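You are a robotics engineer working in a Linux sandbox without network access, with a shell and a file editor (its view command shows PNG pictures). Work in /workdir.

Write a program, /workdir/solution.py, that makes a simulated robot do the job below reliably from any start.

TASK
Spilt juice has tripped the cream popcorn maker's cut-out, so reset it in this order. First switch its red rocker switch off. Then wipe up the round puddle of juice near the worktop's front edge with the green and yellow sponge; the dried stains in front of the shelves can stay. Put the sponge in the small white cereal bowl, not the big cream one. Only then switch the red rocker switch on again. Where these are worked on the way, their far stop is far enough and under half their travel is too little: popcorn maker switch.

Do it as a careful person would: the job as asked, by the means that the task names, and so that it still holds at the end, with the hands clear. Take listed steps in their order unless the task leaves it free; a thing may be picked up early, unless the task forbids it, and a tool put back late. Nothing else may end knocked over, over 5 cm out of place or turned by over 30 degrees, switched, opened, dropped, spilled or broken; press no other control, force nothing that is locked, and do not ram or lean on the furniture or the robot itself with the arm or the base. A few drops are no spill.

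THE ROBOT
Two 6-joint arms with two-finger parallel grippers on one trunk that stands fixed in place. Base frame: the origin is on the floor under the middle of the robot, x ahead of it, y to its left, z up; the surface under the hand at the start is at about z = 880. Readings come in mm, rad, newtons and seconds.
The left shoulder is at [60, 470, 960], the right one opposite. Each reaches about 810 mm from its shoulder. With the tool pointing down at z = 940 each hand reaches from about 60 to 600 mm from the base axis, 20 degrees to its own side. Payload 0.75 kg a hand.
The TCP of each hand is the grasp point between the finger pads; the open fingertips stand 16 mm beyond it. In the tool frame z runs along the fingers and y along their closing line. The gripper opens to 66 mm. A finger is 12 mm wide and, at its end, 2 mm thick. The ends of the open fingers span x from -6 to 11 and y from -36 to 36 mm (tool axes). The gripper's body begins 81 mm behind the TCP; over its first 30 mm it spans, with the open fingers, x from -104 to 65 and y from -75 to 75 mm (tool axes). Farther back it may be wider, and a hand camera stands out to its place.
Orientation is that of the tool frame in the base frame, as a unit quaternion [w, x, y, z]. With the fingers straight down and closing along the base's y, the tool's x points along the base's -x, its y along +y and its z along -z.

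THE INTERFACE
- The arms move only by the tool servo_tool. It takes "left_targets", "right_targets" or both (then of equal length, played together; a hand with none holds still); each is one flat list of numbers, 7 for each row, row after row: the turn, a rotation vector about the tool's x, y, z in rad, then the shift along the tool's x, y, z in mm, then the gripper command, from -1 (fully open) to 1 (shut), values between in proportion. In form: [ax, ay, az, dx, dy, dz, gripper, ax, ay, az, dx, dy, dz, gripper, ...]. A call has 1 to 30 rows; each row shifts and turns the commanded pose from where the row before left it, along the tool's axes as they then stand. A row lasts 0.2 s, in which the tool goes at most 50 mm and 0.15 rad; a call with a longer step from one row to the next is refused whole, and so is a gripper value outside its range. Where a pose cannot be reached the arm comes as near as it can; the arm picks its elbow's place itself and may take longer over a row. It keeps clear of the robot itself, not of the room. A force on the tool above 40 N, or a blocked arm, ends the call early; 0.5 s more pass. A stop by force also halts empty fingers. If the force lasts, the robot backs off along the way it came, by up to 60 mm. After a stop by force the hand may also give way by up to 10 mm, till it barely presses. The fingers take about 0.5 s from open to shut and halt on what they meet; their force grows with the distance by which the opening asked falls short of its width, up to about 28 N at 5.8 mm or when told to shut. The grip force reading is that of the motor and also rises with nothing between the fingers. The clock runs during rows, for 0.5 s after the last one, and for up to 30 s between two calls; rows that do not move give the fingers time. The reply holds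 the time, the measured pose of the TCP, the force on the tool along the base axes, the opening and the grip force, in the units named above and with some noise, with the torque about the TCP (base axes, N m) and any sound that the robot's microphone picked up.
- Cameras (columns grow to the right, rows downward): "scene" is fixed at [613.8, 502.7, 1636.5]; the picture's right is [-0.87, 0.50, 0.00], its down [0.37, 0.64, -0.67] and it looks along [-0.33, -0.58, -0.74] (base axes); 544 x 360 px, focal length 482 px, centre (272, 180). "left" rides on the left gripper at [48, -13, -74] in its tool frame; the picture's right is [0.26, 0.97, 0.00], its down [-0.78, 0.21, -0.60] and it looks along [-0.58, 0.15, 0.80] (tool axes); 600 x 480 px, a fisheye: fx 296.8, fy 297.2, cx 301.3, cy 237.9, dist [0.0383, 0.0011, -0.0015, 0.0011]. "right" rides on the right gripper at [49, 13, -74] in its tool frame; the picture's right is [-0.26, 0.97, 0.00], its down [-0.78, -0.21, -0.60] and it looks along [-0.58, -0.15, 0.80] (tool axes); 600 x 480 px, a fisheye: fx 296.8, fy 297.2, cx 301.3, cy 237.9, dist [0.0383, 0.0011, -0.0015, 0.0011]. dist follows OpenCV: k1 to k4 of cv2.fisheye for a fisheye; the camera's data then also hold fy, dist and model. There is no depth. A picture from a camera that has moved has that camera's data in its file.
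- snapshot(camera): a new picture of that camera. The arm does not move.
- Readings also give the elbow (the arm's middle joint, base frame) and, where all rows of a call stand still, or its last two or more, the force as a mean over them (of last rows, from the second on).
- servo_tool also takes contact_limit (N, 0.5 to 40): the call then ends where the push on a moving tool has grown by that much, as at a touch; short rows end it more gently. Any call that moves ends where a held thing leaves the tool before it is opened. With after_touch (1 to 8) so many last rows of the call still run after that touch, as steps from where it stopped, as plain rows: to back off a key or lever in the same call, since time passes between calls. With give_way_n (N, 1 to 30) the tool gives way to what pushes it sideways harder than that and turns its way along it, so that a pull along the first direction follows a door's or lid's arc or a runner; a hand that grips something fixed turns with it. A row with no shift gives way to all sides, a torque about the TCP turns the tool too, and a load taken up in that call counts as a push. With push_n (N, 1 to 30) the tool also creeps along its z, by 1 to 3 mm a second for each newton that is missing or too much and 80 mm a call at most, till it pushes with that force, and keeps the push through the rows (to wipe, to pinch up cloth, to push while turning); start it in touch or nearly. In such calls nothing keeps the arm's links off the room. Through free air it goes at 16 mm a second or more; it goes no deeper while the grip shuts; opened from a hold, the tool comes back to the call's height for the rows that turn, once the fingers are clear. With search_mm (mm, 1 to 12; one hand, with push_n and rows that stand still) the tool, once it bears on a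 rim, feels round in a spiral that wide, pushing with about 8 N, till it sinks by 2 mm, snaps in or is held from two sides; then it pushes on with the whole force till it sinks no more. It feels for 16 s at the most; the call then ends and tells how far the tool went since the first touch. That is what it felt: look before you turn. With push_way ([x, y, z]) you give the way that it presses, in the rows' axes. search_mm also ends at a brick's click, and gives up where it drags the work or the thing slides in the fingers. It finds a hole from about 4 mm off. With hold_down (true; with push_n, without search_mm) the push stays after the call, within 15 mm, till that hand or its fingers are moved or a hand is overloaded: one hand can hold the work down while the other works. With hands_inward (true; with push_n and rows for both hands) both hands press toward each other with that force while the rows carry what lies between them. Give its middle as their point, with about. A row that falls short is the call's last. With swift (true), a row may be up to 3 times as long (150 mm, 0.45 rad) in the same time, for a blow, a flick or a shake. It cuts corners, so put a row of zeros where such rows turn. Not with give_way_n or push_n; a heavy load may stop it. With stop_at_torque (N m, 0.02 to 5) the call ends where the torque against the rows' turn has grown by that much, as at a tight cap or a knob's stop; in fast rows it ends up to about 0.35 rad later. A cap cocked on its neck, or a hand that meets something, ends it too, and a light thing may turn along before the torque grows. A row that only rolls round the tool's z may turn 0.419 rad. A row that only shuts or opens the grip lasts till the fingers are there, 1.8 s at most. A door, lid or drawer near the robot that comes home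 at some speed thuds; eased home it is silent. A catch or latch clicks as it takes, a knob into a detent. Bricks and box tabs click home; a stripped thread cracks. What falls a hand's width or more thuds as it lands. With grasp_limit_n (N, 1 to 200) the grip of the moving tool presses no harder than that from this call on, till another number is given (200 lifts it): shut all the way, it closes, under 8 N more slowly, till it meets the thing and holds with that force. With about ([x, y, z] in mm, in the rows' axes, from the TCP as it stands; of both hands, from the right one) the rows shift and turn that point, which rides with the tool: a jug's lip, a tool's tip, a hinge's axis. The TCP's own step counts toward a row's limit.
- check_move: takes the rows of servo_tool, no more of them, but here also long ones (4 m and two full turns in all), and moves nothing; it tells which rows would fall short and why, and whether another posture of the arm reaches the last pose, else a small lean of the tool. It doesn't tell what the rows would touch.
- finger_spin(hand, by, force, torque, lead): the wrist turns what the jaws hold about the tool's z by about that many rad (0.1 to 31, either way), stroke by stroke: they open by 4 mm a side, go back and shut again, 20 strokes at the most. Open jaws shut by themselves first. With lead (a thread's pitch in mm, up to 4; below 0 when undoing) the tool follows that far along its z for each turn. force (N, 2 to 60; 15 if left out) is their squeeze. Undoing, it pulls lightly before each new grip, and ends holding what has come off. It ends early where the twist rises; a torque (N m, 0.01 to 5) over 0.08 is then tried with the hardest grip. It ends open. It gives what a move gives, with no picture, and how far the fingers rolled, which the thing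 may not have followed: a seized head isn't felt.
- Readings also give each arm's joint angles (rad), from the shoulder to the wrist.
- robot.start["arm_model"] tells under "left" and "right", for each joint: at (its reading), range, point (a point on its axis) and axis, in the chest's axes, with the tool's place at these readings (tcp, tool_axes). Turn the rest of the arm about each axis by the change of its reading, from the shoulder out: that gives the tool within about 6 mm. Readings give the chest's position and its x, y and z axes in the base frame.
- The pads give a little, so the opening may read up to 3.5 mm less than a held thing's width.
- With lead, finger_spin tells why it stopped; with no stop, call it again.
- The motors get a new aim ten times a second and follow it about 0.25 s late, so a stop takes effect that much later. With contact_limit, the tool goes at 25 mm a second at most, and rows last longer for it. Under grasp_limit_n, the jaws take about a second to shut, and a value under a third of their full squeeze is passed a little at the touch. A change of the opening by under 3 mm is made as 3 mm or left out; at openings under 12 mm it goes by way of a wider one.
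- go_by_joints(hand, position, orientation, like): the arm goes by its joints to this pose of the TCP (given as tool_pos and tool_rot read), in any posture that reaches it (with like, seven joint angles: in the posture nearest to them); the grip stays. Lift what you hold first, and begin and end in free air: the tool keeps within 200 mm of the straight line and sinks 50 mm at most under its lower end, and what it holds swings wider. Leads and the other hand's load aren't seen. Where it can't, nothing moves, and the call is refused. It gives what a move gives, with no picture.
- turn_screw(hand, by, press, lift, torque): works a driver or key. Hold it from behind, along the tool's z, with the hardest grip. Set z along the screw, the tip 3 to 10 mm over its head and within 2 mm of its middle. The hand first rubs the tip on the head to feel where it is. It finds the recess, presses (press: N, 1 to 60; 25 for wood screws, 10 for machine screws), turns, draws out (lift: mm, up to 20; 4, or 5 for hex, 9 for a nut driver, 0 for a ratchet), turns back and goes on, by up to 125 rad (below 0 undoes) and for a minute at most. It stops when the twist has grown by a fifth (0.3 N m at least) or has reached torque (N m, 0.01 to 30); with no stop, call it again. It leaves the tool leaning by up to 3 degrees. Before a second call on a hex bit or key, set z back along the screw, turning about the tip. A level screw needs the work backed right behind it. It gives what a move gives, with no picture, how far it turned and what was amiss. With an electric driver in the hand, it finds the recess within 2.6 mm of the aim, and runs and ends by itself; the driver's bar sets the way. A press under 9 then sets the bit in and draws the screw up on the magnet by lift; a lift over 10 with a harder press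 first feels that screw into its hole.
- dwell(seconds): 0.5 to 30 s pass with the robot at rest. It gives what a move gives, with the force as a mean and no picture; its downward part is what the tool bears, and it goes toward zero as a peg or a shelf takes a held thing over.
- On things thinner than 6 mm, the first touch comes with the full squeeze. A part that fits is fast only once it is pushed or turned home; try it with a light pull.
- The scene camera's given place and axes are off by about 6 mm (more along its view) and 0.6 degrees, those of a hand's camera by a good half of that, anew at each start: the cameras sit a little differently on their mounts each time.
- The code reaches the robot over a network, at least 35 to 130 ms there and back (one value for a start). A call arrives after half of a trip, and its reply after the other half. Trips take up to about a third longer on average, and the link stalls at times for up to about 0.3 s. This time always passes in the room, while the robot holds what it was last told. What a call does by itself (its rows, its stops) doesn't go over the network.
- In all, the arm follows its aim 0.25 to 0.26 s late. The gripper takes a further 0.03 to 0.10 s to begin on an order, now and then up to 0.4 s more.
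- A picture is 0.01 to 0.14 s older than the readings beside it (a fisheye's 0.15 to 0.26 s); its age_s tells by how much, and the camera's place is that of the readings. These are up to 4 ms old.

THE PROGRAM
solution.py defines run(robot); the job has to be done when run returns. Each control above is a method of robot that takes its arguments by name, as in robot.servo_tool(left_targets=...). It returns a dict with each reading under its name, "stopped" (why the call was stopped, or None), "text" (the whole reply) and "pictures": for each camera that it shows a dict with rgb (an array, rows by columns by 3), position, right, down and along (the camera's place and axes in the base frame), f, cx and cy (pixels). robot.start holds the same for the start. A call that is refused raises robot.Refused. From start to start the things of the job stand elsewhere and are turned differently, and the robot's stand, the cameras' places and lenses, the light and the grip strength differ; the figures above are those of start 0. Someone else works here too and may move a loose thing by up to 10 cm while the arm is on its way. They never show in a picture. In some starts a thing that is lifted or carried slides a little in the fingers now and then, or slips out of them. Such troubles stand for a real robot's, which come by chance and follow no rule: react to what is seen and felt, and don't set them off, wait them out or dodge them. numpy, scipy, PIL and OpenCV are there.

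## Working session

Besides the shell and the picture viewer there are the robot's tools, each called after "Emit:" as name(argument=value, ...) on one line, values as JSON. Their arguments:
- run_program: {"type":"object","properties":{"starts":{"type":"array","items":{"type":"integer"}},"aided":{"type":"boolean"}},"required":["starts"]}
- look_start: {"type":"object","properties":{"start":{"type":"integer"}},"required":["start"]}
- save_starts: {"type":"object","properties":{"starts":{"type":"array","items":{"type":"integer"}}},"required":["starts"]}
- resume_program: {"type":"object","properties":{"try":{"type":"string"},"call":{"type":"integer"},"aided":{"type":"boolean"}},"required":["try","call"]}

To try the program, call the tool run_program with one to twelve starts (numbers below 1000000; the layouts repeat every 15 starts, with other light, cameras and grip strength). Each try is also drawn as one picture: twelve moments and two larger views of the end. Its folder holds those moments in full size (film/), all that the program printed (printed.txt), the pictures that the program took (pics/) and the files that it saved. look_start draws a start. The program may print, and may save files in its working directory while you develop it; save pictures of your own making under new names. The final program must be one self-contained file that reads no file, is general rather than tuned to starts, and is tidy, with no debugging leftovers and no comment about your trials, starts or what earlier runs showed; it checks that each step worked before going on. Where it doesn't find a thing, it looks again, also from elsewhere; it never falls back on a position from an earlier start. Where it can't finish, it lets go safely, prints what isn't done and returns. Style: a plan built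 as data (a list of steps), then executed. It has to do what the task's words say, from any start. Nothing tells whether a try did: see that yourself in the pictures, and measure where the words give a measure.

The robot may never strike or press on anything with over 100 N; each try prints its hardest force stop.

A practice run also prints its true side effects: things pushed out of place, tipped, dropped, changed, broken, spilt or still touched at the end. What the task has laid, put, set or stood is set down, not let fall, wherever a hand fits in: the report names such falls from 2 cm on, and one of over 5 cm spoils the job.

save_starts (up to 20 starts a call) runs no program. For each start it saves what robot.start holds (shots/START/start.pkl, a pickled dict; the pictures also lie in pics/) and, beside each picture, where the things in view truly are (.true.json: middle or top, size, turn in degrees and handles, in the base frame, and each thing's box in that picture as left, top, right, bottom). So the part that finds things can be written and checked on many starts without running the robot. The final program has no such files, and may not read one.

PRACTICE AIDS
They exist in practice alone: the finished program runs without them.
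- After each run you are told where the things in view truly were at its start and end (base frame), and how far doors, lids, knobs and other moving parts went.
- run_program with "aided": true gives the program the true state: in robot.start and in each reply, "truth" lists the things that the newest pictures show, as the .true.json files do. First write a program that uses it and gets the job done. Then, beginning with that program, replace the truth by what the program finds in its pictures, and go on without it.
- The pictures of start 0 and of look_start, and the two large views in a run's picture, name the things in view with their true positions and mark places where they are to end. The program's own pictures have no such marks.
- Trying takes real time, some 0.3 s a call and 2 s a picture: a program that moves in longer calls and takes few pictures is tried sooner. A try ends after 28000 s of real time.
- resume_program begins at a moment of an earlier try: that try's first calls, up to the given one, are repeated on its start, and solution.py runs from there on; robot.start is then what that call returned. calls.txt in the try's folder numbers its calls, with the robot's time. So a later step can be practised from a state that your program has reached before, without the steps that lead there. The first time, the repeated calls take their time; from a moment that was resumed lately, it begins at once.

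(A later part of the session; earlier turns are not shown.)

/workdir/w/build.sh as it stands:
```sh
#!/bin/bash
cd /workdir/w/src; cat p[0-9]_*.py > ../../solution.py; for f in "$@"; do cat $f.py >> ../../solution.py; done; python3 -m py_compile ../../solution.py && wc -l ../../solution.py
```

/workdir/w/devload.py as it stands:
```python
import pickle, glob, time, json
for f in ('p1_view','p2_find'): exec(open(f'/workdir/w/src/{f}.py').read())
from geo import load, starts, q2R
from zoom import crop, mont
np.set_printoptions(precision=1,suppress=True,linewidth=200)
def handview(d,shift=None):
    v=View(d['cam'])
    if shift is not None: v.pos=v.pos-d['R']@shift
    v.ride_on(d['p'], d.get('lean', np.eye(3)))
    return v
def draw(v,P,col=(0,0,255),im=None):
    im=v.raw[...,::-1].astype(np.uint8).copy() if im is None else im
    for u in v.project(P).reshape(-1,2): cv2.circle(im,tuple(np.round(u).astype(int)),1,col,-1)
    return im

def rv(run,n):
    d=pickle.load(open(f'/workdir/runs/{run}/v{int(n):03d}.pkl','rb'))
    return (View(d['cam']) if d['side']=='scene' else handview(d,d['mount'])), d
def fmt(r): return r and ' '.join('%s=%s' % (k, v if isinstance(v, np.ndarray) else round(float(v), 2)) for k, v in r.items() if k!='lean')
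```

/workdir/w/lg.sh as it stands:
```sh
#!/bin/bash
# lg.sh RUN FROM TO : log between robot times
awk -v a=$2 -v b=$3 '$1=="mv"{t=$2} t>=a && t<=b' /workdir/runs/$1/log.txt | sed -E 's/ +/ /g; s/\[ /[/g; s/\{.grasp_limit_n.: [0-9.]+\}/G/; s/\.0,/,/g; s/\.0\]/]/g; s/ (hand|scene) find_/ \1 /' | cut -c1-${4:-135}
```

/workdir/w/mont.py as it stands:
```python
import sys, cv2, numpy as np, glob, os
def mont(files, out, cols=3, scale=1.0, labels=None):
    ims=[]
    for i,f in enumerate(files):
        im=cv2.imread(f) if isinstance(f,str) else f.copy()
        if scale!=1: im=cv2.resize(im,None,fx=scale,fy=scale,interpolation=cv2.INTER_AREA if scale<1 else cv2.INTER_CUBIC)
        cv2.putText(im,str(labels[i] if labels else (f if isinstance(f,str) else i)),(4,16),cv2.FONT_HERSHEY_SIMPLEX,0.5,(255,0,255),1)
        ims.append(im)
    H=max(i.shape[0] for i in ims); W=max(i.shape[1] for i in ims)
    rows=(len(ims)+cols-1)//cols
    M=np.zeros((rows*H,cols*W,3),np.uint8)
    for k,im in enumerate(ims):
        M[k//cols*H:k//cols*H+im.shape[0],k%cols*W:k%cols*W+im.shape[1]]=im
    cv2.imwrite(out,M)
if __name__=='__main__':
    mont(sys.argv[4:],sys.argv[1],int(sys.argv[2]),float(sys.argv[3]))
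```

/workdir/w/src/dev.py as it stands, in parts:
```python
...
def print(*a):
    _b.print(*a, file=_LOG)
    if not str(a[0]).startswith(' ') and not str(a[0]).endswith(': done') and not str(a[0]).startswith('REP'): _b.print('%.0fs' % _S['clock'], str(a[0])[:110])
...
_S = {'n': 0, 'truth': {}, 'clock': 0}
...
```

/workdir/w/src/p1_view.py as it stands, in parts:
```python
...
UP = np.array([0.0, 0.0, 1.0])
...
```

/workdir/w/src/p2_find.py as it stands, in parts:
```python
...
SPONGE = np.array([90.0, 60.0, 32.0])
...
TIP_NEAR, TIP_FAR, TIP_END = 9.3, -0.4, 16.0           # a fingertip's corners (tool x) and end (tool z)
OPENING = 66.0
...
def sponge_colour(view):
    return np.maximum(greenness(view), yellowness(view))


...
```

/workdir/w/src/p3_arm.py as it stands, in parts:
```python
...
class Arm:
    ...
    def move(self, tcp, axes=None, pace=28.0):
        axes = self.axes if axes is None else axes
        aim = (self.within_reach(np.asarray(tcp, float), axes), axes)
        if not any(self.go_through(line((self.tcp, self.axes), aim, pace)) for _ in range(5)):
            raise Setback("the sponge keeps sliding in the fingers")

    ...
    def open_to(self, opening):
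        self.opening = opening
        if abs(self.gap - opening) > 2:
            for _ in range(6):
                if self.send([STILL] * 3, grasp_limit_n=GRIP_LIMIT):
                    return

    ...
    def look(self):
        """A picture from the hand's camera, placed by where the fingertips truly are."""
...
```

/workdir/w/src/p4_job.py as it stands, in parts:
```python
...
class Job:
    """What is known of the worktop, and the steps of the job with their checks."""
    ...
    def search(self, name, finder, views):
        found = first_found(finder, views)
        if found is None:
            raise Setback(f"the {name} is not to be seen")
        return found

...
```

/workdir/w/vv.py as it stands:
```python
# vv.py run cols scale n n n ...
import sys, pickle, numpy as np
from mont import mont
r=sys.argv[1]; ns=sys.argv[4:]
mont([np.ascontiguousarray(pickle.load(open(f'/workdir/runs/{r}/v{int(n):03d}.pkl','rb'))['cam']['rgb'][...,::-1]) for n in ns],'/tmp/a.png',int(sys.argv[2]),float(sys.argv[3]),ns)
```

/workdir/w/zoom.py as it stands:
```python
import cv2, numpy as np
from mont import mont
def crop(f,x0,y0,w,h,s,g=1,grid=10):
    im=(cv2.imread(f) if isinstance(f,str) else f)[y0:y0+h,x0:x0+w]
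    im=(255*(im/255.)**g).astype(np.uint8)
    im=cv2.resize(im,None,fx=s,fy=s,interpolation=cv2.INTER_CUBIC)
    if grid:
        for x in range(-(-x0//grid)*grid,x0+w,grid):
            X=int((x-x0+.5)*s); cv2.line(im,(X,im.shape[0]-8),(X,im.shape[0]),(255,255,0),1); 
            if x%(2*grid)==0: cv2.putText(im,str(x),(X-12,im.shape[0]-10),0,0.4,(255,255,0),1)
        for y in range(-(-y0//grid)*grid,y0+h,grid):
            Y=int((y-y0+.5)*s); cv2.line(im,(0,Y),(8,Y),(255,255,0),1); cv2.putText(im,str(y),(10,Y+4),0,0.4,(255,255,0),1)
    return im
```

Emit:
run_program(starts=[105,106,107,108,109,110,111,112,113,114,115,116], aided=true)

```text
start 105: the program ran to its end; ended at 289 s after 198 calls; force stops 0; side effects: none; picture: runs/042_start105/film.png
truly, at the start (base frame, mm): popcorn maker switch middle [572.0, -110.0, 932.0], turned to 12.0 degrees (shut -12.0, open 12.0); sponge middle [431.0, -191.0, 896.0]; cereal bowl middle [465.0, 167.0, 914.0], turned -119.0 degrees; dispenser knob middle [419.0, -409.0, 1031.0], turned to 0.0 degrees (shut 0.0, open 360.0); jar lid middle [550.0, 320.0, 972.0], turned -80.0 degrees; dispenser lid middle [471.0, -424.0, 1259.0], turned -106.0 degrees; popping corn jar middle [550.0, 320.0, 927.0], turned -80.0 degrees; cereal dispenser middle [480.0, -427.0, 1060.0], turned -106.0 degrees
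truly, at the end (base frame, mm): popcorn maker switch middle [575.0, -106.0, 932.0], turned to 12.0 degrees (shut -12.0, open 12.0); sponge middle [465.0, 167.0, 921.0]; cereal bowl middle [465.0, 167.0, 914.0], turned -119.0 degrees; dispenser knob middle [419.0, -409.0, 1031.0], turned to 0.0 degrees (shut 0.0, open 360.0); dispenser lid middle [471.0, -424.0, 1259.0], turned -106.0 degrees; jar lid middle [550.0, 320.0, 972.0], turned -80.0 degrees; cereal dispenser middle [480.0, -427.0, 1060.0], turned -106.0 degrees; popping corn jar middle [550.0, 320.0, 927.0], turned -80.0 degrees; popcorn maker hood middle [654.0, -68.0, 1117.0], turned 178.0 degrees; popcorn maker middle [652.0, -108.0, 971.0], turned 178.0 degrees
truly, parts that move: popcorn maker switch turns from -12 (shut) to 12 (open) degrees: 12 at the start, -12 to 12 on the way, 12 at the end; dispenser knob turns from 0 (shut) to 360 (open) degrees: 0 at the start, 0 to 0 on the way, 0 at the end; dial turns from 0 (shut) to 355 (open) degrees: 0 at the start, 0 to 0 on the way, 0 at the end; top right pantry counter drawer slides from 0 (shut) to 705 (open) mm: 0 at the start, 0 to 0 on the way, 0 at the end; second right pantry counter drawer slides from 0 (shut) to 705 (open) mm: 0 at the start, 0 to 0 on the way, 0 at the end

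start 106: the program ran to its end; ended at 270 s after 191 calls; force stops 0; side effects: none; picture: runs/042_start106/film.png
truly, at the start (base frame, mm): popcorn maker switch middle [622.0, -110.0, 932.0], turned to 12.0 degrees (shut -12.0, open 12.0); sponge middle [430.0, -160.0, 896.0]; cereal bowl middle [381.0, 197.0, 914.0], turned -132.0 degrees; dispenser knob middle [468.0, -406.0, 1031.0], turned to -0.0 degrees (shut 0.0, open 360.0); dispenser lid middle [520.0, -420.0, 1259.0], turned -105.0 degrees; cereal dispenser middle [530.0, -423.0, 1060.0], turned -105.0 degrees; popcorn maker hood middle [700.0, -69.0, 1117.0], turned -180.0 degrees; jar lid middle [600.0, 320.0, 972.0], turned -80.0 degrees; popping corn jar middle [600.0, 320.0, 927.0], turned -80.0 degrees
truly, at the end (base frame, mm): popcorn maker switch middle [625.0, -106.0, 932.0], turned to 12.0 degrees (shut -12.0, open 12.0); sponge middle [374.0, 197.0, 922.0]; cereal bowl middle [381.0, 197.0, 914.0], turned -132.0 degrees; dispenser knob middle [468.0, -406.0, 1031.0], turned to -0.0 degrees (shut 0.0, open 360.0); cereal dispenser middle [530.0, -423.0, 1060.0], turned -105.0 degrees; jar lid middle [600.0, 320.0, 972.0], turned -80.0 degrees; popping corn jar middle [600.0, 320.0, 927.0], turned -80.0 degrees; popcorn maker hood middle [705.0, -68.0, 1117.0], turned 178.0 degrees
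truly, parts that move: popcorn maker switch turns from -12 (shut) to 12 (open) degrees: 12 at the start, -12 to 12 on the way, 12 at the end; dispenser knob turns from 0 (shut) to 360 (open) degrees: -0 at the start, -0 to -0 on the way, -0 at the end; top right pantry counter drawer slides from 0 (shut) to 705 (open) mm: 0 at the start, 0 to 0 on the way, 0 at the end; dial turns from 0 (shut) to 355 (open) degrees: 0 at the start, 0 to 0 on the way, 0 at the end

start 107: the program ran to its end; ended at 248 s after 165 calls; force stops 0; side effects: none; picture: runs/042_start107/film.png
truly, at the start (base frame, mm): popcorn maker switch middle [572.0, -10.0, 932.0], turned to 12.0 degrees (shut -12.0, open 12.0); sponge middle [273.0, -66.0, 896.0]; cereal bowl middle [538.0, 230.0, 914.0], turned -141.0 degrees; dispenser knob middle [418.0, -306.0, 1031.0], turned to -0.0 degrees (shut 0.0, open 360.0); cereal dispenser middle [480.0, -323.0, 1060.0], turned -105.0 degrees; popcorn maker hood middle [650.0, 31.0, 1117.0], turned -180.0 degrees; jar lid middle [550.0, 420.0, 972.0], turned -80.0 degrees; popping corn jar middle [550.0, 420.0, 927.0], turned -80.0 degrees; popcorn maker middle [648.0, -10.0, 971.0], turned -180.0 degrees
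truly, at the end (base frame, mm): popcorn maker switch middle [574.0, -7.0, 932.0], turned to 12.0 degrees (shut -12.0, open 12.0); sponge middle [538.0, 226.0, 921.0]; cereal bowl middle [538.0, 230.0, 914.0], turned -141.0 degrees; dispenser knob middle [418.0, -306.0, 1031.0], turned to -0.0 degrees (shut 0.0, open 360.0); dispenser lid middle [470.0, -320.0, 1259.0], turned -105.0 degrees; cereal dispenser middle [480.0, -323.0, 1060.0], turned -105.0 degrees; jar lid middle [550.0, 420.0, 972.0], turned -80.0 degrees; popping corn jar middle [550.0, 420.0, 927.0], turned -80.0 degrees; popcorn maker hood middle [653.0, 32.0, 1117.0], turned 179.0 degrees
truly, parts that move: popcorn maker switch turns from -12 (shut) to 12 (open) degrees: 12 at the start, -12 to 12 on the way, 12 at the end; dispenser knob turns from 0 (shut) to 360 (open) degrees: -0 at the start, -0 to -0 on the way, -0 at the end; dial turns from 0 (shut) to 355 (open) degrees: 0 at the start, 0 to 0 on the way, 0 at the end; right pantry counter cupboard door turns from 0 (shut) to 94 (open) degrees: 0 at the start, 0 to 0 on the way, 0 at the end; second right pantry counter drawer slides from 0 (shut) to 705 (open) mm: 0 at the start, 0 to 0 on the way, 0 at the end

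start 108: the program ran to its end; ended at 332 s after 234 calls; force stops 0; side effects: none; picture: runs/042_start108/film.png
truly, at the start (base frame, mm): popcorn maker switch middle [572.0, -110.0, 932.0], turned to 12.0 degrees (shut -12.0, open 12.0); sponge middle [429.0, -172.0, 896.0]; cereal bowl middle [452.0, 140.0, 914.0], turned 17.0 degrees; dispenser knob middle [412.0, -415.0, 1031.0], turned to -0.0 degrees (shut 0.0, open 360.0); dispenser lid middle [465.0, -426.0, 1259.0], turned -101.0 degrees; cereal dispenser middle [475.0, -428.0, 1060.0], turned -101.0 degrees; jar lid middle [550.0, 320.0, 972.0], turned -80.0 degrees; popcorn maker hood middle [650.0, -69.0, 1117.0], turned 180.0 degrees; popping corn jar middle [550.0, 320.0, 927.0], turned -80.0 degrees; popcorn maker middle [648.0, -110.0, 971.0], turned 180.0 degrees
truly, at the end (base frame, mm): popcorn maker switch middle [574.0, -110.0, 932.0], turned to 12.0 degrees (shut -12.0, open 12.0); sponge middle [444.0, 145.0, 922.0]; cereal bowl middle [453.0, 140.0, 914.0], turned 18.0 degrees; dispenser knob middle [412.0, -415.0, 1031.0], turned to -0.0 degrees (shut 0.0, open 360.0); dispenser lid middle [465.0, -426.0, 1259.0], turned -101.0 degrees; cereal dispenser middle [475.0, -428.0, 1060.0], turned -101.0 degrees; jar lid middle [550.0, 320.0, 972.0], turned -80.0 degrees; popping corn jar middle [550.0, 320.0, 927.0], turned -80.0 degrees; popcorn maker hood middle [652.0, -69.0, 1117.0], turned -180.0 degrees; popcorn maker middle [650.0, -110.0, 971.0], turned -180.0 degrees
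truly, parts that move: popcorn maker switch turns from -12 (shut) to 12 (open) degrees: 12 at the start, -12 to 12 on the way, 12 at the end; dispenser knob turns from 0 (shut) to 360 (open) degrees: -0 at the start, -0 to -0 on the way, -0 at the end; dial turns from 0 (shut) to 355 (open) degrees: 0 at the start, 0 to 0 on the way, 0 at the end; top right pantry counter drawer slides from 0 (shut) to 705 (open) mm: 0 at the start, 0 to 0 on the way, 0 at the end; second right pantry counter drawer slides from 0 (shut) to 705 (open) mm: 0 at the start, 0 to 0 on the way, 0 at the end
264s put the sponge in the cereal bowl: the sponge clings to the fingers

start 109: the program ran to its end; ended at 286 s after 204 calls; force stops 0; side effects: none; picture: runs/042_start109/film.png
truly, at the start (base frame, mm): popcorn maker switch middle [622.0, -110.0, 932.0], turned to 12.0 degrees (shut -12.0, open 12.0); sponge middle [324.0, -216.0, 896.0]; cereal bowl middle [544.0, 149.0, 914.0], turned -164.0 degrees; dispenser knob middle [468.0, -406.0, 1031.0], turned to -0.0 degrees (shut 0.0, open 360.0); dispenser lid middle [520.0, -420.0, 1259.0], turned -105.0 degrees; jar lid middle [600.0, 320.0, 972.0], turned -80.0 degrees; cereal dispenser middle [530.0, -423.0, 1060.0], turned -105.0 degrees; popping corn jar middle [600.0, 320.0, 927.0], turned -80.0 degrees
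truly, at the end (base frame, mm): popcorn maker switch middle [623.0, -111.0, 932.0], turned to 12.0 degrees (shut -12.0, open 12.0); sponge middle [543.0, 152.0, 921.0]; cereal bowl middle [544.0, 149.0, 914.0], turned -164.0 degrees; dispenser knob middle [468.0, -406.0, 1031.0], turned to -0.0 degrees (shut 0.0, open 360.0); dispenser lid middle [520.0, -420.0, 1259.0], turned -105.0 degrees; cereal dispenser middle [530.0, -423.0, 1060.0], turned -105.0 degrees; jar lid middle [600.0, 320.0, 972.0], turned -80.0 degrees; popping corn jar middle [600.0, 320.0, 927.0], turned -80.0 degrees; popcorn maker hood middle [701.0, -70.0, 1117.0], turned -179.0 degrees
truly, parts that move: popcorn maker switch turns from -12 (shut) to 12 (open) degrees: 12 at the start, -12 to 12 on the way, 12 at the end; dispenser knob turns from 0 (shut) to 360 (open) degrees: -0 at the start, -0 to -0 on the way, -0 at the end; dial turns from 0 (shut) to 355 (open) degrees: 0 at the start, 0 to 0 on the way, 0 at the end; top right pantry counter drawer slides from 0 (shut) to 705 (open) mm: 0 at the start, 0 to 0 on the way, 0 at the end

start 110: the program ran to its end; ended at 280 s after 195 calls; force stops 0; side effects: none; picture: runs/042_start110/film.png
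truly, at the start (base frame, mm): popcorn maker switch middle [572.0, -160.0, 932.0], turned to 12.0 degrees (shut -12.0, open 12.0); sponge middle [412.0, -287.0, 896.0]; cereal bowl middle [467.0, 109.0, 914.0], turned -21.0 degrees; dispenser knob middle [418.0, -456.0, 1031.0], turned to -0.0 degrees (shut 0.0, open 360.0); dispenser lid middle [470.0, -470.0, 1259.0], turned -105.0 degrees; cereal dispenser middle [480.0, -473.0, 1060.0], turned -105.0 degrees; jar lid middle [550.0, 270.0, 972.0], turned -80.0 degrees; popcorn maker hood middle [650.0, -119.0, 1117.0], turned -180.0 degrees; popping corn jar middle [550.0, 270.0, 927.0], turned -80.0 degrees; popcorn maker middle [648.0, -160.0, 971.0], turned -180.0 degrees
truly, at the end (base frame, mm): popcorn maker switch middle [573.0, -161.0, 932.0], turned to 12.0 degrees (shut -12.0, open 12.0); sponge middle [467.0, 100.0, 922.0]; cereal bowl middle [467.0, 109.0, 914.0], turned -21.0 degrees; dispenser knob middle [418.0, -456.0, 1031.0], turned to -0.0 degrees (shut 0.0, open 360.0); jar lid middle [550.0, 270.0, 972.0], turned -80.0 degrees; dispenser lid middle [470.0, -470.0, 1259.0], turned -105.0 degrees; popping corn jar middle [550.0, 270.0, 927.0], turned -80.0 degrees; cereal dispenser middle [480.0, -473.0, 1060.0], turned -105.0 degrees; popcorn maker hood middle [651.0, -120.0, 1117.0], turned -179.0 degrees; popcorn maker middle [649.0, -160.0, 971.0], turned -179.0 degrees
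truly, parts that move: popcorn maker switch turns from -12 (shut) to 12 (open) degrees: 12 at the start, -12 to 12 on the way, 12 at the end; dispenser knob turns from 0 (shut) to 360 (open) degrees: -0 at the start, -0 to -0 on the way, -0 at the end; dial turns from 0 (shut) to 355 (open) degrees: 0 at the start, 0 to 0 on the way, 0 at the end

start 111: the program ran to its end; ended at 225 s after 159 calls; force stops 0; side effects: none; picture: runs/042_start111/film.png
truly, at the start (base frame, mm): popcorn maker switch middle [622.0, -160.0, 932.0], turned to 12.0 degrees (shut -12.0, open 12.0); sponge middle [504.0, -210.0, 896.0]; cereal bowl middle [382.0, 69.0, 914.0], turned 1.0 degrees; dispenser knob middle [468.0, -456.0, 1031.0], turned to -0.0 degrees (shut 0.0, open 360.0); dispenser lid middle [520.0, -470.0, 1259.0], turned -105.0 degrees; cereal dispenser middle [530.0, -473.0, 1060.0], turned -105.0 degrees; popcorn maker hood middle [700.0, -119.0, 1117.0], turned 180.0 degrees; jar lid middle [600.0, 270.0, 972.0], turned -80.0 degrees; popping corn jar middle [600.0, 270.0, 927.0], turned -80.0 degrees; popcorn maker middle [698.0, -160.0, 971.0], turned 180.0 degrees
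truly, at the end (base frame, mm): popcorn maker switch middle [625.0, -159.0, 932.0], turned to 12.0 degrees (shut -12.0, open 12.0); sponge middle [380.0, 66.0, 921.0]; cereal bowl middle [382.0, 69.0, 914.0], turned 1.0 degrees; dispenser knob middle [468.0, -456.0, 1031.0], turned to -0.0 degrees (shut 0.0, open 360.0); jar lid middle [600.0, 270.0, 972.0], turned -80.0 degrees; cereal dispenser middle [530.0, -473.0, 1060.0], turned -105.0 degrees; popping corn jar middle [600.0, 270.0, 927.0], turned -80.0 degrees; popcorn maker hood middle [704.0, -119.0, 1117.0], turned 180.0 degrees
truly, parts that move: popcorn maker switch turns from -12 (shut) to 12 (open) degrees: 12 at the start, -12 to 12 on the way, 12 at the end; dispenser knob turns from 0 (shut) to 360 (open) degrees: -0 at the start, -0 to -0 on the way, -0 at the end; top right pantry counter drawer slides from 0 (shut) to 705 (open) mm: 0 at the start, 0 to 0 on the way, 0 at the end; dial turns from 0 (shut) to 355 (open) degrees: 0 at the start, 0 to 0 on the way, 0 at the end; second right pantry counter drawer slides from 0 (shut) to 705 (open) mm: 0 at the start, 0 to 0 on the way, 0 at the end

start 112: the program ran to its end; ended at 255 s after 182 calls; force stops 0; side effects: none; picture: runs/042_start112/film.png
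truly, at the start (base frame, mm): popcorn maker switch middle [622.0, -60.0, 932.0], turned to 12.0 degrees (shut -12.0, open 12.0); sponge middle [351.0, -141.0, 896.0]; cereal bowl middle [596.0, 129.0, 914.0], turned -15.0 degrees; dispenser knob middle [468.0, -356.0, 1031.0], turned to -0.0 degrees (shut 0.0, open 360.0); cereal dispenser middle [530.0, -373.0, 1060.0], turned -105.0 degrees; jar lid middle [600.0, 370.0, 972.0], turned -80.0 degrees; popcorn maker hood middle [700.0, -19.0, 1117.0], turned -180.0 degrees
truly, at the end (base frame, mm): popcorn maker switch middle [625.0, -55.0, 932.0], turned to 12.0 degrees (shut -12.0, open 12.0); sponge middle [597.0, 129.0, 921.0]; cereal bowl middle [596.0, 129.0, 914.0], turned -15.0 degrees; dispenser knob middle [468.0, -356.0, 1031.0], turned to -0.0 degrees (shut 0.0, open 360.0); dispenser lid middle [520.0, -370.0, 1259.0], turned -105.0 degrees; cereal dispenser middle [530.0, -373.0, 1060.0], turned -105.0 degrees; jar lid middle [600.0, 370.0, 972.0], turned -80.0 degrees; popping corn jar middle [600.0, 370.0, 927.0], turned -80.0 degrees
truly, parts that move: popcorn maker switch turns from -12 (shut) to 12 (open) degrees: 12 at the start, -12 to 12 on the way, 12 at the end; dispenser knob turns from 0 (shut) to 360 (open) degrees: -0 at the start, -0 to -0 on the way, -0 at the end; dial turns from 0 (shut) to 355 (open) degrees: 0 at the start, 0 to 0 on the way, 0 at the end; top right pantry counter drawer slides from 0 (shut) to 705 (open) mm: 0 at the start, 0 to 0 on the way, 0 at the end

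start 113: the program ran to its end; ended at 271 s after 189 calls; force stops 0; side effects: none; picture: runs/042_start113/film.png
truly, at the start (base frame, mm): popcorn maker switch middle [622.0, -60.0, 932.0], turned to 12.0 degrees (shut -12.0, open 12.0); sponge middle [381.0, -172.0, 896.0]; cereal bowl middle [635.0, 167.0, 914.0], turned -109.0 degrees; dispenser knob middle [468.0, -356.0, 1031.0], turned to -0.0 degrees (shut 0.0, open 360.0); cereal dispenser middle [530.0, -373.0, 1060.0], turned -105.0 degrees; jar lid middle [600.0, 370.0, 972.0], turned -80.0 degrees
truly, at the end (base frame, mm): popcorn maker switch middle [624.0, -57.0, 932.0], turned to 12.0 degrees (shut -12.0, open 12.0); sponge middle [639.0, 170.0, 921.0]; cereal bowl middle [635.0, 167.0, 914.0], turned -109.0 degrees; dispenser knob middle [468.0, -356.0, 1031.0], turned to -0.0 degrees (shut 0.0, open 360.0); dispenser lid middle [520.0, -370.0, 1259.0], turned -105.0 degrees; cereal dispenser middle [530.0, -373.0, 1060.0], turned -105.0 degrees; jar lid middle [600.0, 370.0, 972.0], turned -80.0 degrees; popping corn jar middle [600.0, 370.0, 927.0], turned -80.0 degrees
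truly, parts that move: popcorn maker switch turns from -12 (shut) to 12 (open) degrees: 12 at the start, -12 to 12 on the way, 12 at the end; dispenser knob turns from 0 (shut) to 360 (open) degrees: -0 at the start, -0 to -0 on the way, -0 at the end; dial turns from 0 (shut) to 355 (open) degrees: 0 at the start, 0 to 0 on the way, 0 at the end; top right pantry counter drawer slides from 0 (shut) to 705 (open) mm: 0 at the start, 0 to 0 on the way, 0 at the end

start 114: the program ran to its end; ended at 279 s after 185 calls; force stops 0; side effects: none; picture: runs/042_start114/film.png
truly, at the start (base frame, mm): popcorn maker switch middle [622.0, -110.0, 932.0], turned to 12.0 degrees (shut -12.0, open 12.0); sponge middle [408.0, -222.0, 896.0]; cereal bowl middle [597.0, 91.0, 914.0], turned 20.0 degrees; dispenser knob middle [468.0, -406.0, 1031.0], turned to -0.0 degrees (shut 0.0, open 360.0); cereal dispenser middle [530.0, -423.0, 1060.0], turned -105.0 degrees; popcorn maker hood middle [700.0, -69.0, 1117.0], turned -180.0 degrees; jar lid middle [600.0, 320.0, 972.0], turned -80.0 degrees; popping corn jar middle [600.0, 320.0, 927.0], turned -80.0 degrees; popcorn maker middle [698.0, -110.0, 971.0], turned -180.0 degrees
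truly, at the end (base frame, mm): popcorn maker switch middle [626.0, -106.0, 932.0], turned to 12.0 degrees (shut -12.0, open 12.0); sponge middle [595.0, 91.0, 921.0]; cereal bowl middle [597.0, 91.0, 914.0], turned 20.0 degrees; dispenser knob middle [468.0, -406.0, 1031.0], turned to -0.0 degrees (shut 0.0, open 360.0); jar lid middle [600.0, 320.0, 972.0], turned -80.0 degrees; cereal dispenser middle [530.0, -423.0, 1060.0], turned -105.0 degrees; popping corn jar middle [600.0, 320.0, 927.0], turned -80.0 degrees; popcorn maker hood middle [705.0, -68.0, 1117.0], turned 178.0 degrees
truly, parts that move: popcorn maker switch turns from -12 (shut) to 12 (open) degrees: 12 at the start, -12 to 12 on the way, 12 at the end; dispenser knob turns from 0 (shut) to 360 (open) degrees: -0 at the start, -0 to -0 on the way, -0 at the end; dial turns from 0 (shut) to 355 (open) degrees: 0 at the start, 0 to 0 on the way, 0 at the end; top right pantry counter drawer slides from 0 (shut) to 705 (open) mm: 0 at the start, 0 to 0 on the way, 0 at the end

start 115: the program ran to its end; ended at 277 s after 199 calls; force stops 0; side effects: none; picture: runs/042_start115/film.png
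truly, at the start (base frame, mm): popcorn maker switch middle [572.0, -110.0, 932.0], turned to 12.0 degrees (shut -12.0, open 12.0); sponge middle [350.0, -223.0, 896.0]; cereal bowl middle [455.0, 138.0, 914.0], turned 35.0 degrees; dispenser knob middle [418.0, -406.0, 1031.0], turned to -0.0 degrees (shut 0.0, open 360.0); dispenser lid middle [470.0, -420.0, 1259.0], turned -105.0 degrees; cereal dispenser middle [480.0, -423.0, 1060.0], turned -105.0 degrees; popcorn maker hood middle [650.0, -69.0, 1117.0], turned -180.0 degrees; jar lid middle [550.0, 320.0, 972.0], turned -80.0 degrees; popcorn maker middle [648.0, -110.0, 971.0], turned -180.0 degrees; popping corn jar middle [550.0, 320.0, 927.0], turned -80.0 degrees
truly, at the end (base frame, mm): popcorn maker switch middle [574.0, -111.0, 932.0], turned to 12.0 degrees (shut -12.0, open 12.0); sponge middle [459.0, 136.0, 921.0]; cereal bowl middle [455.0, 138.0, 914.0], turned 35.0 degrees; dispenser knob middle [418.0, -406.0, 1031.0], turned to -0.0 degrees (shut 0.0, open 360.0); dispenser lid middle [470.0, -420.0, 1259.0], turned -105.0 degrees; jar lid middle [550.0, 320.0, 972.0], turned -80.0 degrees; cereal dispenser middle [480.0, -423.0, 1060.0], turned -105.0 degrees; popping corn jar middle [550.0, 320.0, 927.0], turned -80.0 degrees; popcorn maker hood middle [652.0, -69.0, 1117.0], turned -180.0 degrees; popcorn maker middle [651.0, -110.0, 971.0], turned -180.0 degrees
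truly, parts that move: popcorn maker switch turns from -12 (shut) to 12 (open) degrees: 12 at the start, -12 to 12 on the way, 12 at the end; dispenser knob turns from 0 (shut) to 360 (open) degrees: -0 at the start, -0 to -0 on the way, -0 at the end; dial turns from 0 (shut) to 355 (open) degrees: 0 at the start, 0 to 0 on the way, 0 at the end; top right pantry counter drawer slides from 0 (shut) to 705 (open) mm: 0 at the start, 0 to 0 on the way, 0 at the end; right pantry counter cupboard door turns from 0 (shut) to 94 (open) degrees: 0 at the start, 0 to 0 on the way, 0 at the end; second right pantry counter drawer slides from 0 (shut) to 705 (open) mm: 0 at the start, 0 to 0 on the way, 0 at the end

start 116: the program ran to its end; ended at 265 s after 189 calls; force stops 0; side effects: none; picture: runs/042_start116/film.png
truly, at the start (base frame, mm): popcorn maker switch middle [572.0, -60.0, 932.0], turned to 12.0 degrees (shut -12.0, open 12.0); sponge middle [384.0, -108.0, 896.0]; cereal bowl middle [346.0, 246.0, 914.0], turned 123.0 degrees; dispenser knob middle [418.0, -356.0, 1031.0], turned to -0.0 degrees (shut 0.0, open 360.0); dispenser lid middle [470.0, -370.0, 1259.0], turned -105.0 degrees; jar lid middle [550.0, 370.0, 972.0], turned -80.0 degrees; popping corn jar middle [550.0, 370.0, 927.0], turned -80.0 degrees; cereal dispenser middle [480.0, -373.0, 1060.0], turned -105.0 degrees; popcorn maker hood middle [650.0, -19.0, 1117.0], turned 180.0 degrees; popcorn maker middle [648.0, -60.0, 971.0], turned 180.0 degrees
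truly, at the end (base frame, mm): popcorn maker switch middle [572.0, -60.0, 932.0], turned to 12.0 degrees (shut -12.0, open 12.0); sponge middle [346.0, 237.0, 922.0]; cereal bowl middle [346.0, 246.0, 914.0], turned 123.0 degrees; dispenser knob middle [418.0, -356.0, 1031.0], turned to -0.0 degrees (shut 0.0, open 360.0); dispenser lid middle [470.0, -370.0, 1259.0], turned -105.0 degrees; cereal dispenser middle [480.0, -373.0, 1060.0], turned -105.0 degrees; jar lid middle [550.0, 370.0, 972.0], turned -80.0 degrees; popping corn jar middle [550.0, 370.0, 927.0], turned -80.0 degrees; popcorn maker hood middle [651.0, -20.0, 1117.0], turned -180.0 degrees; popcorn maker middle [649.0, -60.0, 971.0], turned -180.0 degrees
truly, parts that move: popcorn maker switch turns from -12 (shut) to 12 (open) degrees: 12 at the start, -12 to 12 on the way, 12 at the end; dispenser knob turns from 0 (shut) to 360 (open) degrees: -0 at the start, -0 to -0 on the way, -0 at the end; top right pantry counter drawer slides from 0 (shut) to 705 (open) mm: 0 at the start, 0 to 0 on the way, 0 at the end; dial turns from 0 (shut) to 355 (open) degrees: 0 at the start, 0 to 0 on the way, 0 at the end
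```

```bash
cd /workdir/w && python3 - <<'E'
import re,glob,numpy as np
for r in sorted(glob.glob('/workdir/runs/042_start*')):
    L=open(r+'/log.txt',errors='ignore').read().splitlines()
    J={'l':[],'r':[]}
    for l in L:
        m=re.search(r'mv (\d+) ([lr]) .* J \[([^]]*)\]',l)
        if m: J[m.group(2)].append([float(x) for x in m.group(3).split()])
    print(r[-3:], *['%s roll %.1f..%.1f pitchmin %.1f'%(k,np.min(v,0)[0],np.max(v,0)[0],np.min(v,0)[1]) for k,v in J.items()], 'short',sum('SHORT' in l for l in L), 'uns',[re.sub(' +',' ',l)[11:] for l in L if 'UNSETTLED' in l], 'picks',[l.split()[3][0]+l.split()[4] for l in L if '> pick_up' in l])
E
./lg.sh 042_start108 215 270 120 | sed -E 's/F \[[^]]*\]//; s/J \[[^]]*\]//' | head -50
```

```text
105 l roll -0.1..0.1 pitchmin 0.9 r roll -1.9..0.1 pitchmin 0.7 short 0 uns [] picks ['r5', 'l5']
106 l roll -0.1..0.1 pitchmin 0.9 r roll -1.9..0.1 pitchmin 0.7 short 0 uns [] picks ['r20', 'l10']
107 l roll -0.1..0.1 pitchmin 0.8 r roll -1.7..-0.0 pitchmin 0.9 short 0 uns [] picks ['l15']
108 l roll -0.2..-0.0 pitchmin 0.9 r roll -1.8..0.2 pitchmin 0.7 short 0 uns [] picks ['r10', 'l0']
109 l roll -0.1..0.1 pitchmin 0.9 r roll -1.6..0.2 pitchmin 0.7 short 0 uns [] picks ['r15', 'l15']
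110 l roll -0.1..0.1 pitchmin 1.0 r roll -1.9..-0.0 pitchmin 0.6 short 0 uns [] picks ['r0', 'l15']
111 l roll -0.1..-0.0 pitchmin 1.0 r roll -1.9..0.3 pitchmin 0.6 short 0 uns [] picks ['r25']
112 l roll -0.1..0.3 pitchmin 0.8 r roll -1.8..0.3 pitchmin 0.7 short 0 uns [] picks ['r25', 'l30']
113 l roll -0.1..0.4 pitchmin 0.7 r roll -1.7..0.3 pitchmin 0.7 short 0 uns [] picks ['r25', 'l35']
114 l roll -0.1..0.4 pitchmin 0.5 r roll -1.8..0.2 pitchmin 0.7 short 0 uns [] picks ['r10', 'l35']
115 l roll -0.2..-0.0 pitchmin 0.9 r roll -1.7..0.1 pitchmin 0.7 short 0 uns [] picks ['r5', 'l5']
116 l roll -0.1..0.0 pitchmin 0.9 r roll -1.5..0.1 pitchmin 0.8 short 0 uns [] picks ['r20', 'l0']
 mv 217 l 8 [452.3 138.7 991.4]  gap 66.0 0.1  
 mv 220 l 3 [452.3 138.1 988.9]  gap 44.9 0.1  G 
 mv 223 l 12 [453.5 136.7 941.6]  gap 44.9 0.1  
 mv 225 l 3 [453. 136.6 939.2]  gap 64.9 0.1  G 
 mv 227 l 9 [451.7 139.7 968.4]  gap 66.0 0.1  
 mv 230 l 8 [453.5 138.7 990.9]  gap 66.0 0.1  
 mv 234 l 3 [453.9 139. 991. ]  gap 44.9 0.1  G 
 mv 237 l 13 [453.4 137.2 940.4]  gap 44.9 0.1  
 mv 238 l 3 [453. 136.6 939.4]  gap 64.6 0.0  G 
 mv 241 l 9 [451.9 139.1 968.2]  gap 66.0 0.0  
 mv 244 l 8 [453. 138.6 991.3]  gap 66.0 0.1  
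 mv 247 l 3 [453.7 138.7 990. ]  gap 44.9 0.0  G 
 mv 250 l 12 [453.4 137.3 940. ]  gap 44.9 0.0  
 mv 252 l 3 [452.9 136.6 939.5]  gap 64.9 0.1  G 
 mv 254 l 9 [451.6 139.1 968.6]  gap 66.0 0.0  
 mv 257 l 8 [453.7 138.2 991.2]  gap 66.0 0.0  
 mv 261 l 3 [453.7 138.4 989.3]  gap 44.9 0.1  G 
 mv 264 l 12 [453.1 137.4 939.9]  gap 45.2 0.2  
put the sponge in the cereal bowl: the sponge clings to the fingers
 > clear_hands 264s
 mv 265 l 3 [453.2 137.6 939. ]  gap 66.0 0.0  G 
 mv 267 l 9 [453.1 137.9 1026.2]  gap 66.0 0.0  
```

```bash
cd /workdir/w && ./lg.sh 042_start108 195 218 150 | sed -E 's/F \[[^]]*\]//; s/J \[[^]]*\]//' | tail -16; cat > t26.py <<'E'
from devload import *
import re
run='042_start108'
L=open(f'/workdir/runs/{run}/log.txt',errors='ignore').read()
n=int(re.findall(r'v(\d+) \w+ find_bowl_near', L.split('RELEASE level')[-1] and L[:L.rfind('RELEASE level')])[-1])
for k in range(n+1,n+10):
    v,d=rv(run,k); t=d['truth']['sponge']; print(k,d['side'],d.get('p'),'%.3f'%(sponge_colour(v)>0.5).mean(),t['centre'],t['top_z'])
E
python3 t26.py
```

```text
 v049 hand bowl_near [450.1 139.7 948. ] | true [452, 140, 914] 
 v049 scene bowl_near [451.2 141.1 948.8] | true [452, 140, 914] 
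 mv 199 l 9 [455.5 137.9 1001.4]  gap 45.9 3.1  
 v051 hand bowl_near [451.1 139.4 948.1] | true [452, 140, 914] 
 v051 scene bowl_near [449.6 139.1 948.9] | true [452, 140, 914] 
 mv 203 l 9 [455. 136.6 980.4]  gap 45.9 3.6  
 v053 hand bowl_near [449.9 140.8 948.5] | true [452, 140, 914] 
 v053 scene bowl_near [450.5 138.5 949.1] | true [452, 140, 914] 
 > set_down 204s left [449.9 140.8 903. ]
 mv 207 l 7 [452.9 137.6 961.6]  gap 45.9 3.6  
 mv 209 l 7 [452.9 138.3 951.9]  gap 45.9 3.3  
 RELEASE level 903.0 tcp [452.8 138.3 951.4] sag 5.6 [450, 144, 927] 946.0
 > let_go 210s left 903.0
 mv 212 l 3 [452.7 138.1 951.1]  gap 66.0 0.1  G 
 mv 214 l 8 [452.6 138.5 972.7]  gap 66.0 0.1  
 mv 217 l 8 [452.3 138.7 991.4]  gap 66.0 0.1  
54 left [452.8 138.3 951.4] 0.180 [450.0, 144.0, 927.0] 946.0
55 left [452.7 138.5 972.5] 0.143 [450.0, 139.0, 936.0] 960.0
56 left [452.4 138.7 991.2] 0.143 [451.0, 139.0, 955.0] 979.0
57 left [451.7 139.6 967.3] 0.144 [450.0, 143.0, 932.0] 964.0
58 left [453.6 138.7 990.9] 0.141 [451.0, 142.0, 955.0] 988.0
59 left [452.  139.1 968.1] 0.139 [449.0, 142.0, 932.0] 967.0
60 left [453.2 138.5 990. ] 0.139 [451.0, 142.0, 954.0] 988.0
61 left [451.8 139.5 967.8] 0.130 [447.0, 143.0, 929.0] 967.0
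62 left [453.8 138.1 991. ] 0.124 [447.0, 141.0, 951.0] 991.0
```

```bash
cd /workdir/w && python3 vv.py 042_start108 3 0.7 54 55 56 58 60 62
```

```text
(no output)
```

View /tmp/a.png

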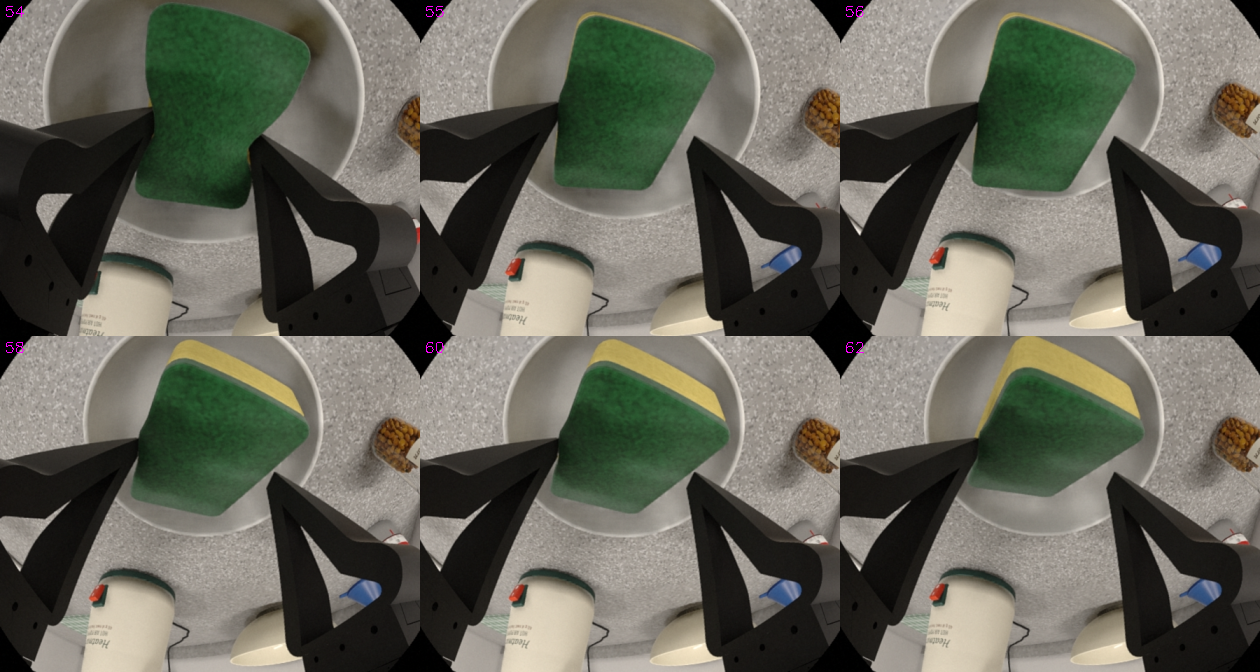

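```bash
cd /workdir/w && cat > t27.py <<'E'
import re,glob,sys
tot=0
for r in sorted(glob.glob('/workdir/runs/%s_start*'%sys.argv[1])):
    try: L=open(r+'/log.txt',errors='ignore').read().splitlines()
    except: continue
    for i,l in enumerate(L):
        if l.startswith(' > let_go'):
            tot+=1; j=i+1
            while j<len(L) and L[j].lstrip().startswith('mv'): j+=1
            n=(j-i-1)
            if n>3:
                t=float(L[i+3].split()[1]); calls=[c.split() for c in open(r+'/calls.txt') if c[0].isdigit()]
                c=[c for c in calls if c[3]=='snapshot' and float(c[1])>=t-0.5][0]
                print(r.split('/')[-1], l.strip(), 'moves',n,'pins',(n-3+4)//5,'call',c[0],c[1], re.sub(' +',' ',L[j])[:60])
print(tot,'releases')
E
python3 t27.py '0[1-4]?'
```

```text
022_start4 > let_go 167s right 880.0 moves 8 pins 1 call 139 175.2  RELEASED [388.0, -174.0, 896.0] 912.0
022_start4 > let_go 412s right 880.0 moves 8 pins 1 call 336 419.9  RELEASED [364.0, -184.0, 896.0] 912.0
022_start8 > let_go 125s right 880.0 moves 8 pins 1 call 100 133.8  RELEASED [427.0, -135.0, 896.0] 912.0
022_start8 > let_go 194s right 880.0 moves 8 pins 1 call 152 202.7  RELEASED [396.0, -131.0, 896.0] 912.0
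022_start8 > let_go 408s right 880.0 moves 8 pins 1 call 304 416.9  RELEASED [411.0, -115.0, 896.0] 912.0
022_start9 > let_go 240s right 880.0 moves 8 pins 1 call 188 247.9  RELEASED [363.0, -199.0, 896.0] 912.0
023_start19 > let_go 111s right 880.0 moves 8 pins 1 call 85 119.7  RELEASED [341.0, 43.0, 896.0] 912.0
025_start69 > let_go 500s left 880.0 moves 8 pins 1 call 368 508.2  RELEASED None None
030_start1015 > let_go 218s left 903.0 moves 8 pins 1 call 159 227.4  RELEASED [450.0, 126.0, 924.0] 955.0
030_start1032 > let_go 152s left 903.0 moves 8 pins 1 call 113 160.6  RELEASED [548.0, 161.0, 920.0] 937.0
030_start66 > let_go 160s right 903.0 moves 20 pins 4 call 115 168.0 put the sponge in the cereal bowl: the sponge clings to the 
042_start107 > let_go 164s left 903.0 moves 8 pins 1 call 118 173.3  RELEASED [538.0, 226.0, 921.0] 942.0
042_start108 > let_go 210s left 903.0 moves 20 pins 4 call 159 218.1 put the sponge in the cereal bowl: the sponge clings to the 
042_start109 > let_go 215s left 903.0 moves 8 pins 1 call 164 223.0  RELEASED [543.0, 152.0, 921.0] 941.0
042_start115 > let_go 208s left 903.0 moves 8 pins 1 call 160 216.3  RELEASED [459.0, 136.0, 921.0] 943.0
176 releases
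```

```bash
cd /workdir/w && cat > src/x_cling.py <<'E'

def _run(robot):
    job = Job(robot); arm = min(job.arms, key=lambda a: a.tcp[2]); level = 903.0
    top = np.r_[arm.tcp[:2], level + SPONGE[2] + TIP_END]
    def rep(tag):
        v = arm.look(); t = _S['truth'].get('sponge', {}); _b.print(tag, arm.tcp, arm.gap, arm.squeeze, t.get('centre'), t.get('top_z'), '%.3f' % (sponge_colour(v) > 0.5).mean())
    for k in range(2):
        arm.move(top + 15 * UP, pace=8)
        arm.open_to(GAP_); rep('closed')
        arm.move(top - DEPTH_ * UP, pace=8); rep('pinned')
        arm.open_to(OPENING); rep('opened')
        arm.move(top + 20 * UP, pace=8)
        arm.move(top + 40 * UP, pace=8); rep('up')
        if _S['truth']['sponge']['centre'][2] < 930: break
GAP_, DEPTH_ = 25, 16
E
./build.sh dev x_cling
```

```text
1439 ../../solution.py
```

Emit:
resume_program(try="042_start108", call=159, aided=true)

```text
start 108: the program ran to its end; ended at 257 s after 28 calls; force stops 0; side effects: sponge is still touched; picture: runs/043_start108/film.png
truly, at the start (base frame, mm): popcorn maker switch middle [572.0, -110.0, 932.0], turned to 12.0 degrees (shut -12.0, open 12.0); sponge middle [429.0, -172.0, 896.0]; cereal bowl middle [452.0, 140.0, 914.0], turned 17.0 degrees; dispenser knob middle [412.0, -415.0, 1031.0], turned to -0.0 degrees (shut 0.0, open 360.0); dispenser lid middle [465.0, -426.0, 1259.0], turned -101.0 degrees; cereal dispenser middle [475.0, -428.0, 1060.0], turned -101.0 degrees; jar lid middle [550.0, 320.0, 972.0], turned -80.0 degrees; popcorn maker hood middle [650.0, -69.0, 1117.0], turned 180.0 degrees; popping corn jar middle [550.0, 320.0, 927.0], turned -80.0 degrees; popcorn maker middle [648.0, -110.0, 971.0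], turned 180.0 degrees
truly, at the end (base frame, mm): popcorn maker switch middle [572.0, -110.0, 931.0], turned to -12.0 degrees (shut -12.0, open 12.0); sponge middle [452.0, 140.0, 956.0]; cereal bowl middle [460.0, 145.0, 914.0], turned 17.0 degrees; jar lid middle [550.0, 320.0, 972.0], turned -80.0 degrees; popping corn jar middle [550.0, 320.0, 927.0], turned -80.0 degrees; dispenser knob middle [412.0, -415.0, 1031.0], turned to -0.0 degrees (shut 0.0, open 360.0); dispenser lid middle [465.0, -426.0, 1259.0], turned -101.0 degrees; cereal dispenser middle [475.0, -428.0, 1060.0], turned -101.0 degrees; top right pantry counter drawer middle [552.0, 307.0, 749.0], slid to 0.0 (shut 0.0, open 705.0); popcorn maker hood middle [651.0, -69.0, 1117.0], turned 180.0 degrees; popcorn maker middle [649.0, -110.0, 971.0], turned 180.0 degrees; dial middle [720.0, 310.0, 928.0], turned to 0.0 degrees (shut 0.0, open 355.0); kitchen timer middle [720.0, 310.0, 897.0], turned -102.0 degrees; second right pantry counter drawer middle [552.0, 307.0, 612.0], slid to 0.0 (shut 0.0, open 705.0)
truly, parts that move: popcorn maker switch turns from -12 (shut) to 12 (open) degrees: 12 at the start, -12 to 12 on the way, -12 at the end; dispenser knob turns from 0 (shut) to 360 (open) degrees: -0 at the start, -0 to -0 on the way, -0 at the end; dial turns from 0 (shut) to 355 (open) degrees: 0 at the start, 0 to 0 on the way, 0 at the end; top right pantry counter drawer slides from 0 (shut) to 705 (open) mm: 0 at the start, 0 to 0 on the way, 0 at the end; second right pantry counter drawer slides from 0 (shut) to 705 (open) mm: 0 at the start, 0 to 0 on the way, 0 at the end
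closed [452.5 137.5 964. ] 24.8 0.6 [462.0, 149.0, 928.0] 954.0 0.121
pinned [451.7 136.  941.2] 24.8 0.0 [465.0, 150.0, 915.0] 936.0 0.139
opened [453.  137.5 939.9] 64.9 0.1 [460.0, 146.0, 914.0] 933.0 0.175
up [452.5 139.7 987.4] 65.6 0.0 [452.0, 141.0, 952.0] 976.0 0.146
closed [454.  138.3 965.4] 26.9 0.1 [466.0, 152.0, 930.0] 954.0 0.123
pinned [451.3 137.5 938.7] 23.8 0.0 [466.0, 153.0, 915.0] 940.0 0.141
opened [451.7 137.6 938.7] 64.3 0.0 [462.0, 148.0, 913.0] 933.0 0.173
up [452.3 138.7 990.5] 65.6 0.2 [452.0, 140.0, 956.0] 979.0 0.149
```

Emit:
resume_program(try="030_start66", call=115, aided=true)

```text
start 66: the program ran to its end; ended at 188 s after 14 calls; force stops 0; side effects: none; picture: runs/044_start66/film.png
truly, at the start (base frame, mm): popcorn maker switch middle [622.0, -160.0, 932.0], turned to 12.0 degrees (shut -12.0, open 12.0); sponge middle [504.0, -210.0, 896.0]; cereal bowl middle [382.0, 69.0, 914.0], turned 1.0 degrees; dispenser knob middle [468.0, -456.0, 1031.0], turned to -0.0 degrees (shut 0.0, open 360.0); cereal dispenser middle [530.0, -473.0, 1060.0], turned -105.0 degrees; jar lid middle [600.0, 270.0, 972.0], turned -80.0 degrees; popcorn maker hood middle [700.0, -119.0, 1117.0], turned -180.0 degrees; popping corn jar middle [600.0, 270.0, 927.0], turned -80.0 degrees; popcorn maker middle [698.0, -160.0, 971.0], turned -180.0 degrees
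truly, at the end (base frame, mm): popcorn maker switch middle [623.0, -159.0, 931.0], turned to -12.0 degrees (shut -12.0, open 12.0); sponge middle [408.0, 48.0, 921.0]; cereal bowl middle [404.0, 54.0, 914.0], turned 9.0 degrees; jar lid middle [600.0, 270.0, 972.0], turned -80.0 degrees; popping corn jar middle [600.0, 270.0, 927.0], turned -80.0 degrees; top right pantry counter drawer middle [602.0, 257.0, 749.0], slid to 0.0 (shut 0.0, open 705.0); popcorn maker middle [699.0, -160.0, 971.0], turned 180.0 degrees; popcorn maker hood middle [701.0, -119.0, 1117.0], turned 180.0 degrees; dial middle [770.0, 260.0, 928.0], turned to 0.0 degrees (shut 0.0, open 355.0); kitchen timer middle [770.0, 260.0, 897.0], turned -102.0 degrees
truly, parts that move: popcorn maker switch turns from -12 (shut) to 12 (open) degrees: 12 at the start, -12 to 12 on the way, -12 at the end; dispenser knob turns from 0 (shut) to 360 (open) degrees: -0 at the start, -0 to -0 on the way, -0 at the end; dial turns from 0 (shut) to 355 (open) degrees: 0 at the start, 0 to 0 on the way, 0 at the end; top right pantry counter drawer slides from 0 (shut) to 705 (open) mm: 0 at the start, 0 to 0 on the way, 0 at the end; second right pantry counter drawer slides from 0 (shut) to 705 (open) mm: 0 at the start, 0 to 0 on the way, 0 at the end
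closed [373.9  66.9 964.7] 23.4 1.3 [393.0, 61.0, 925.0] 949.0 0.118
pinned [374.4  67.  942.2] 23.0 0.2 [398.0, 59.0, 913.0] 938.0 0.041
opened [376.2  66.8 943. ] 64.8 0.1 [409.0, 50.0, 914.0] 937.0 0.057
up [376.5  61.6 988.5] 65.9 0.0 [408.0, 48.0, 921.0] 944.0 0.104
```

```bash
cd /workdir/w && python3 vv.py 043_start108 4 0.75 1 2 3 4
```

```text
(no output)
```

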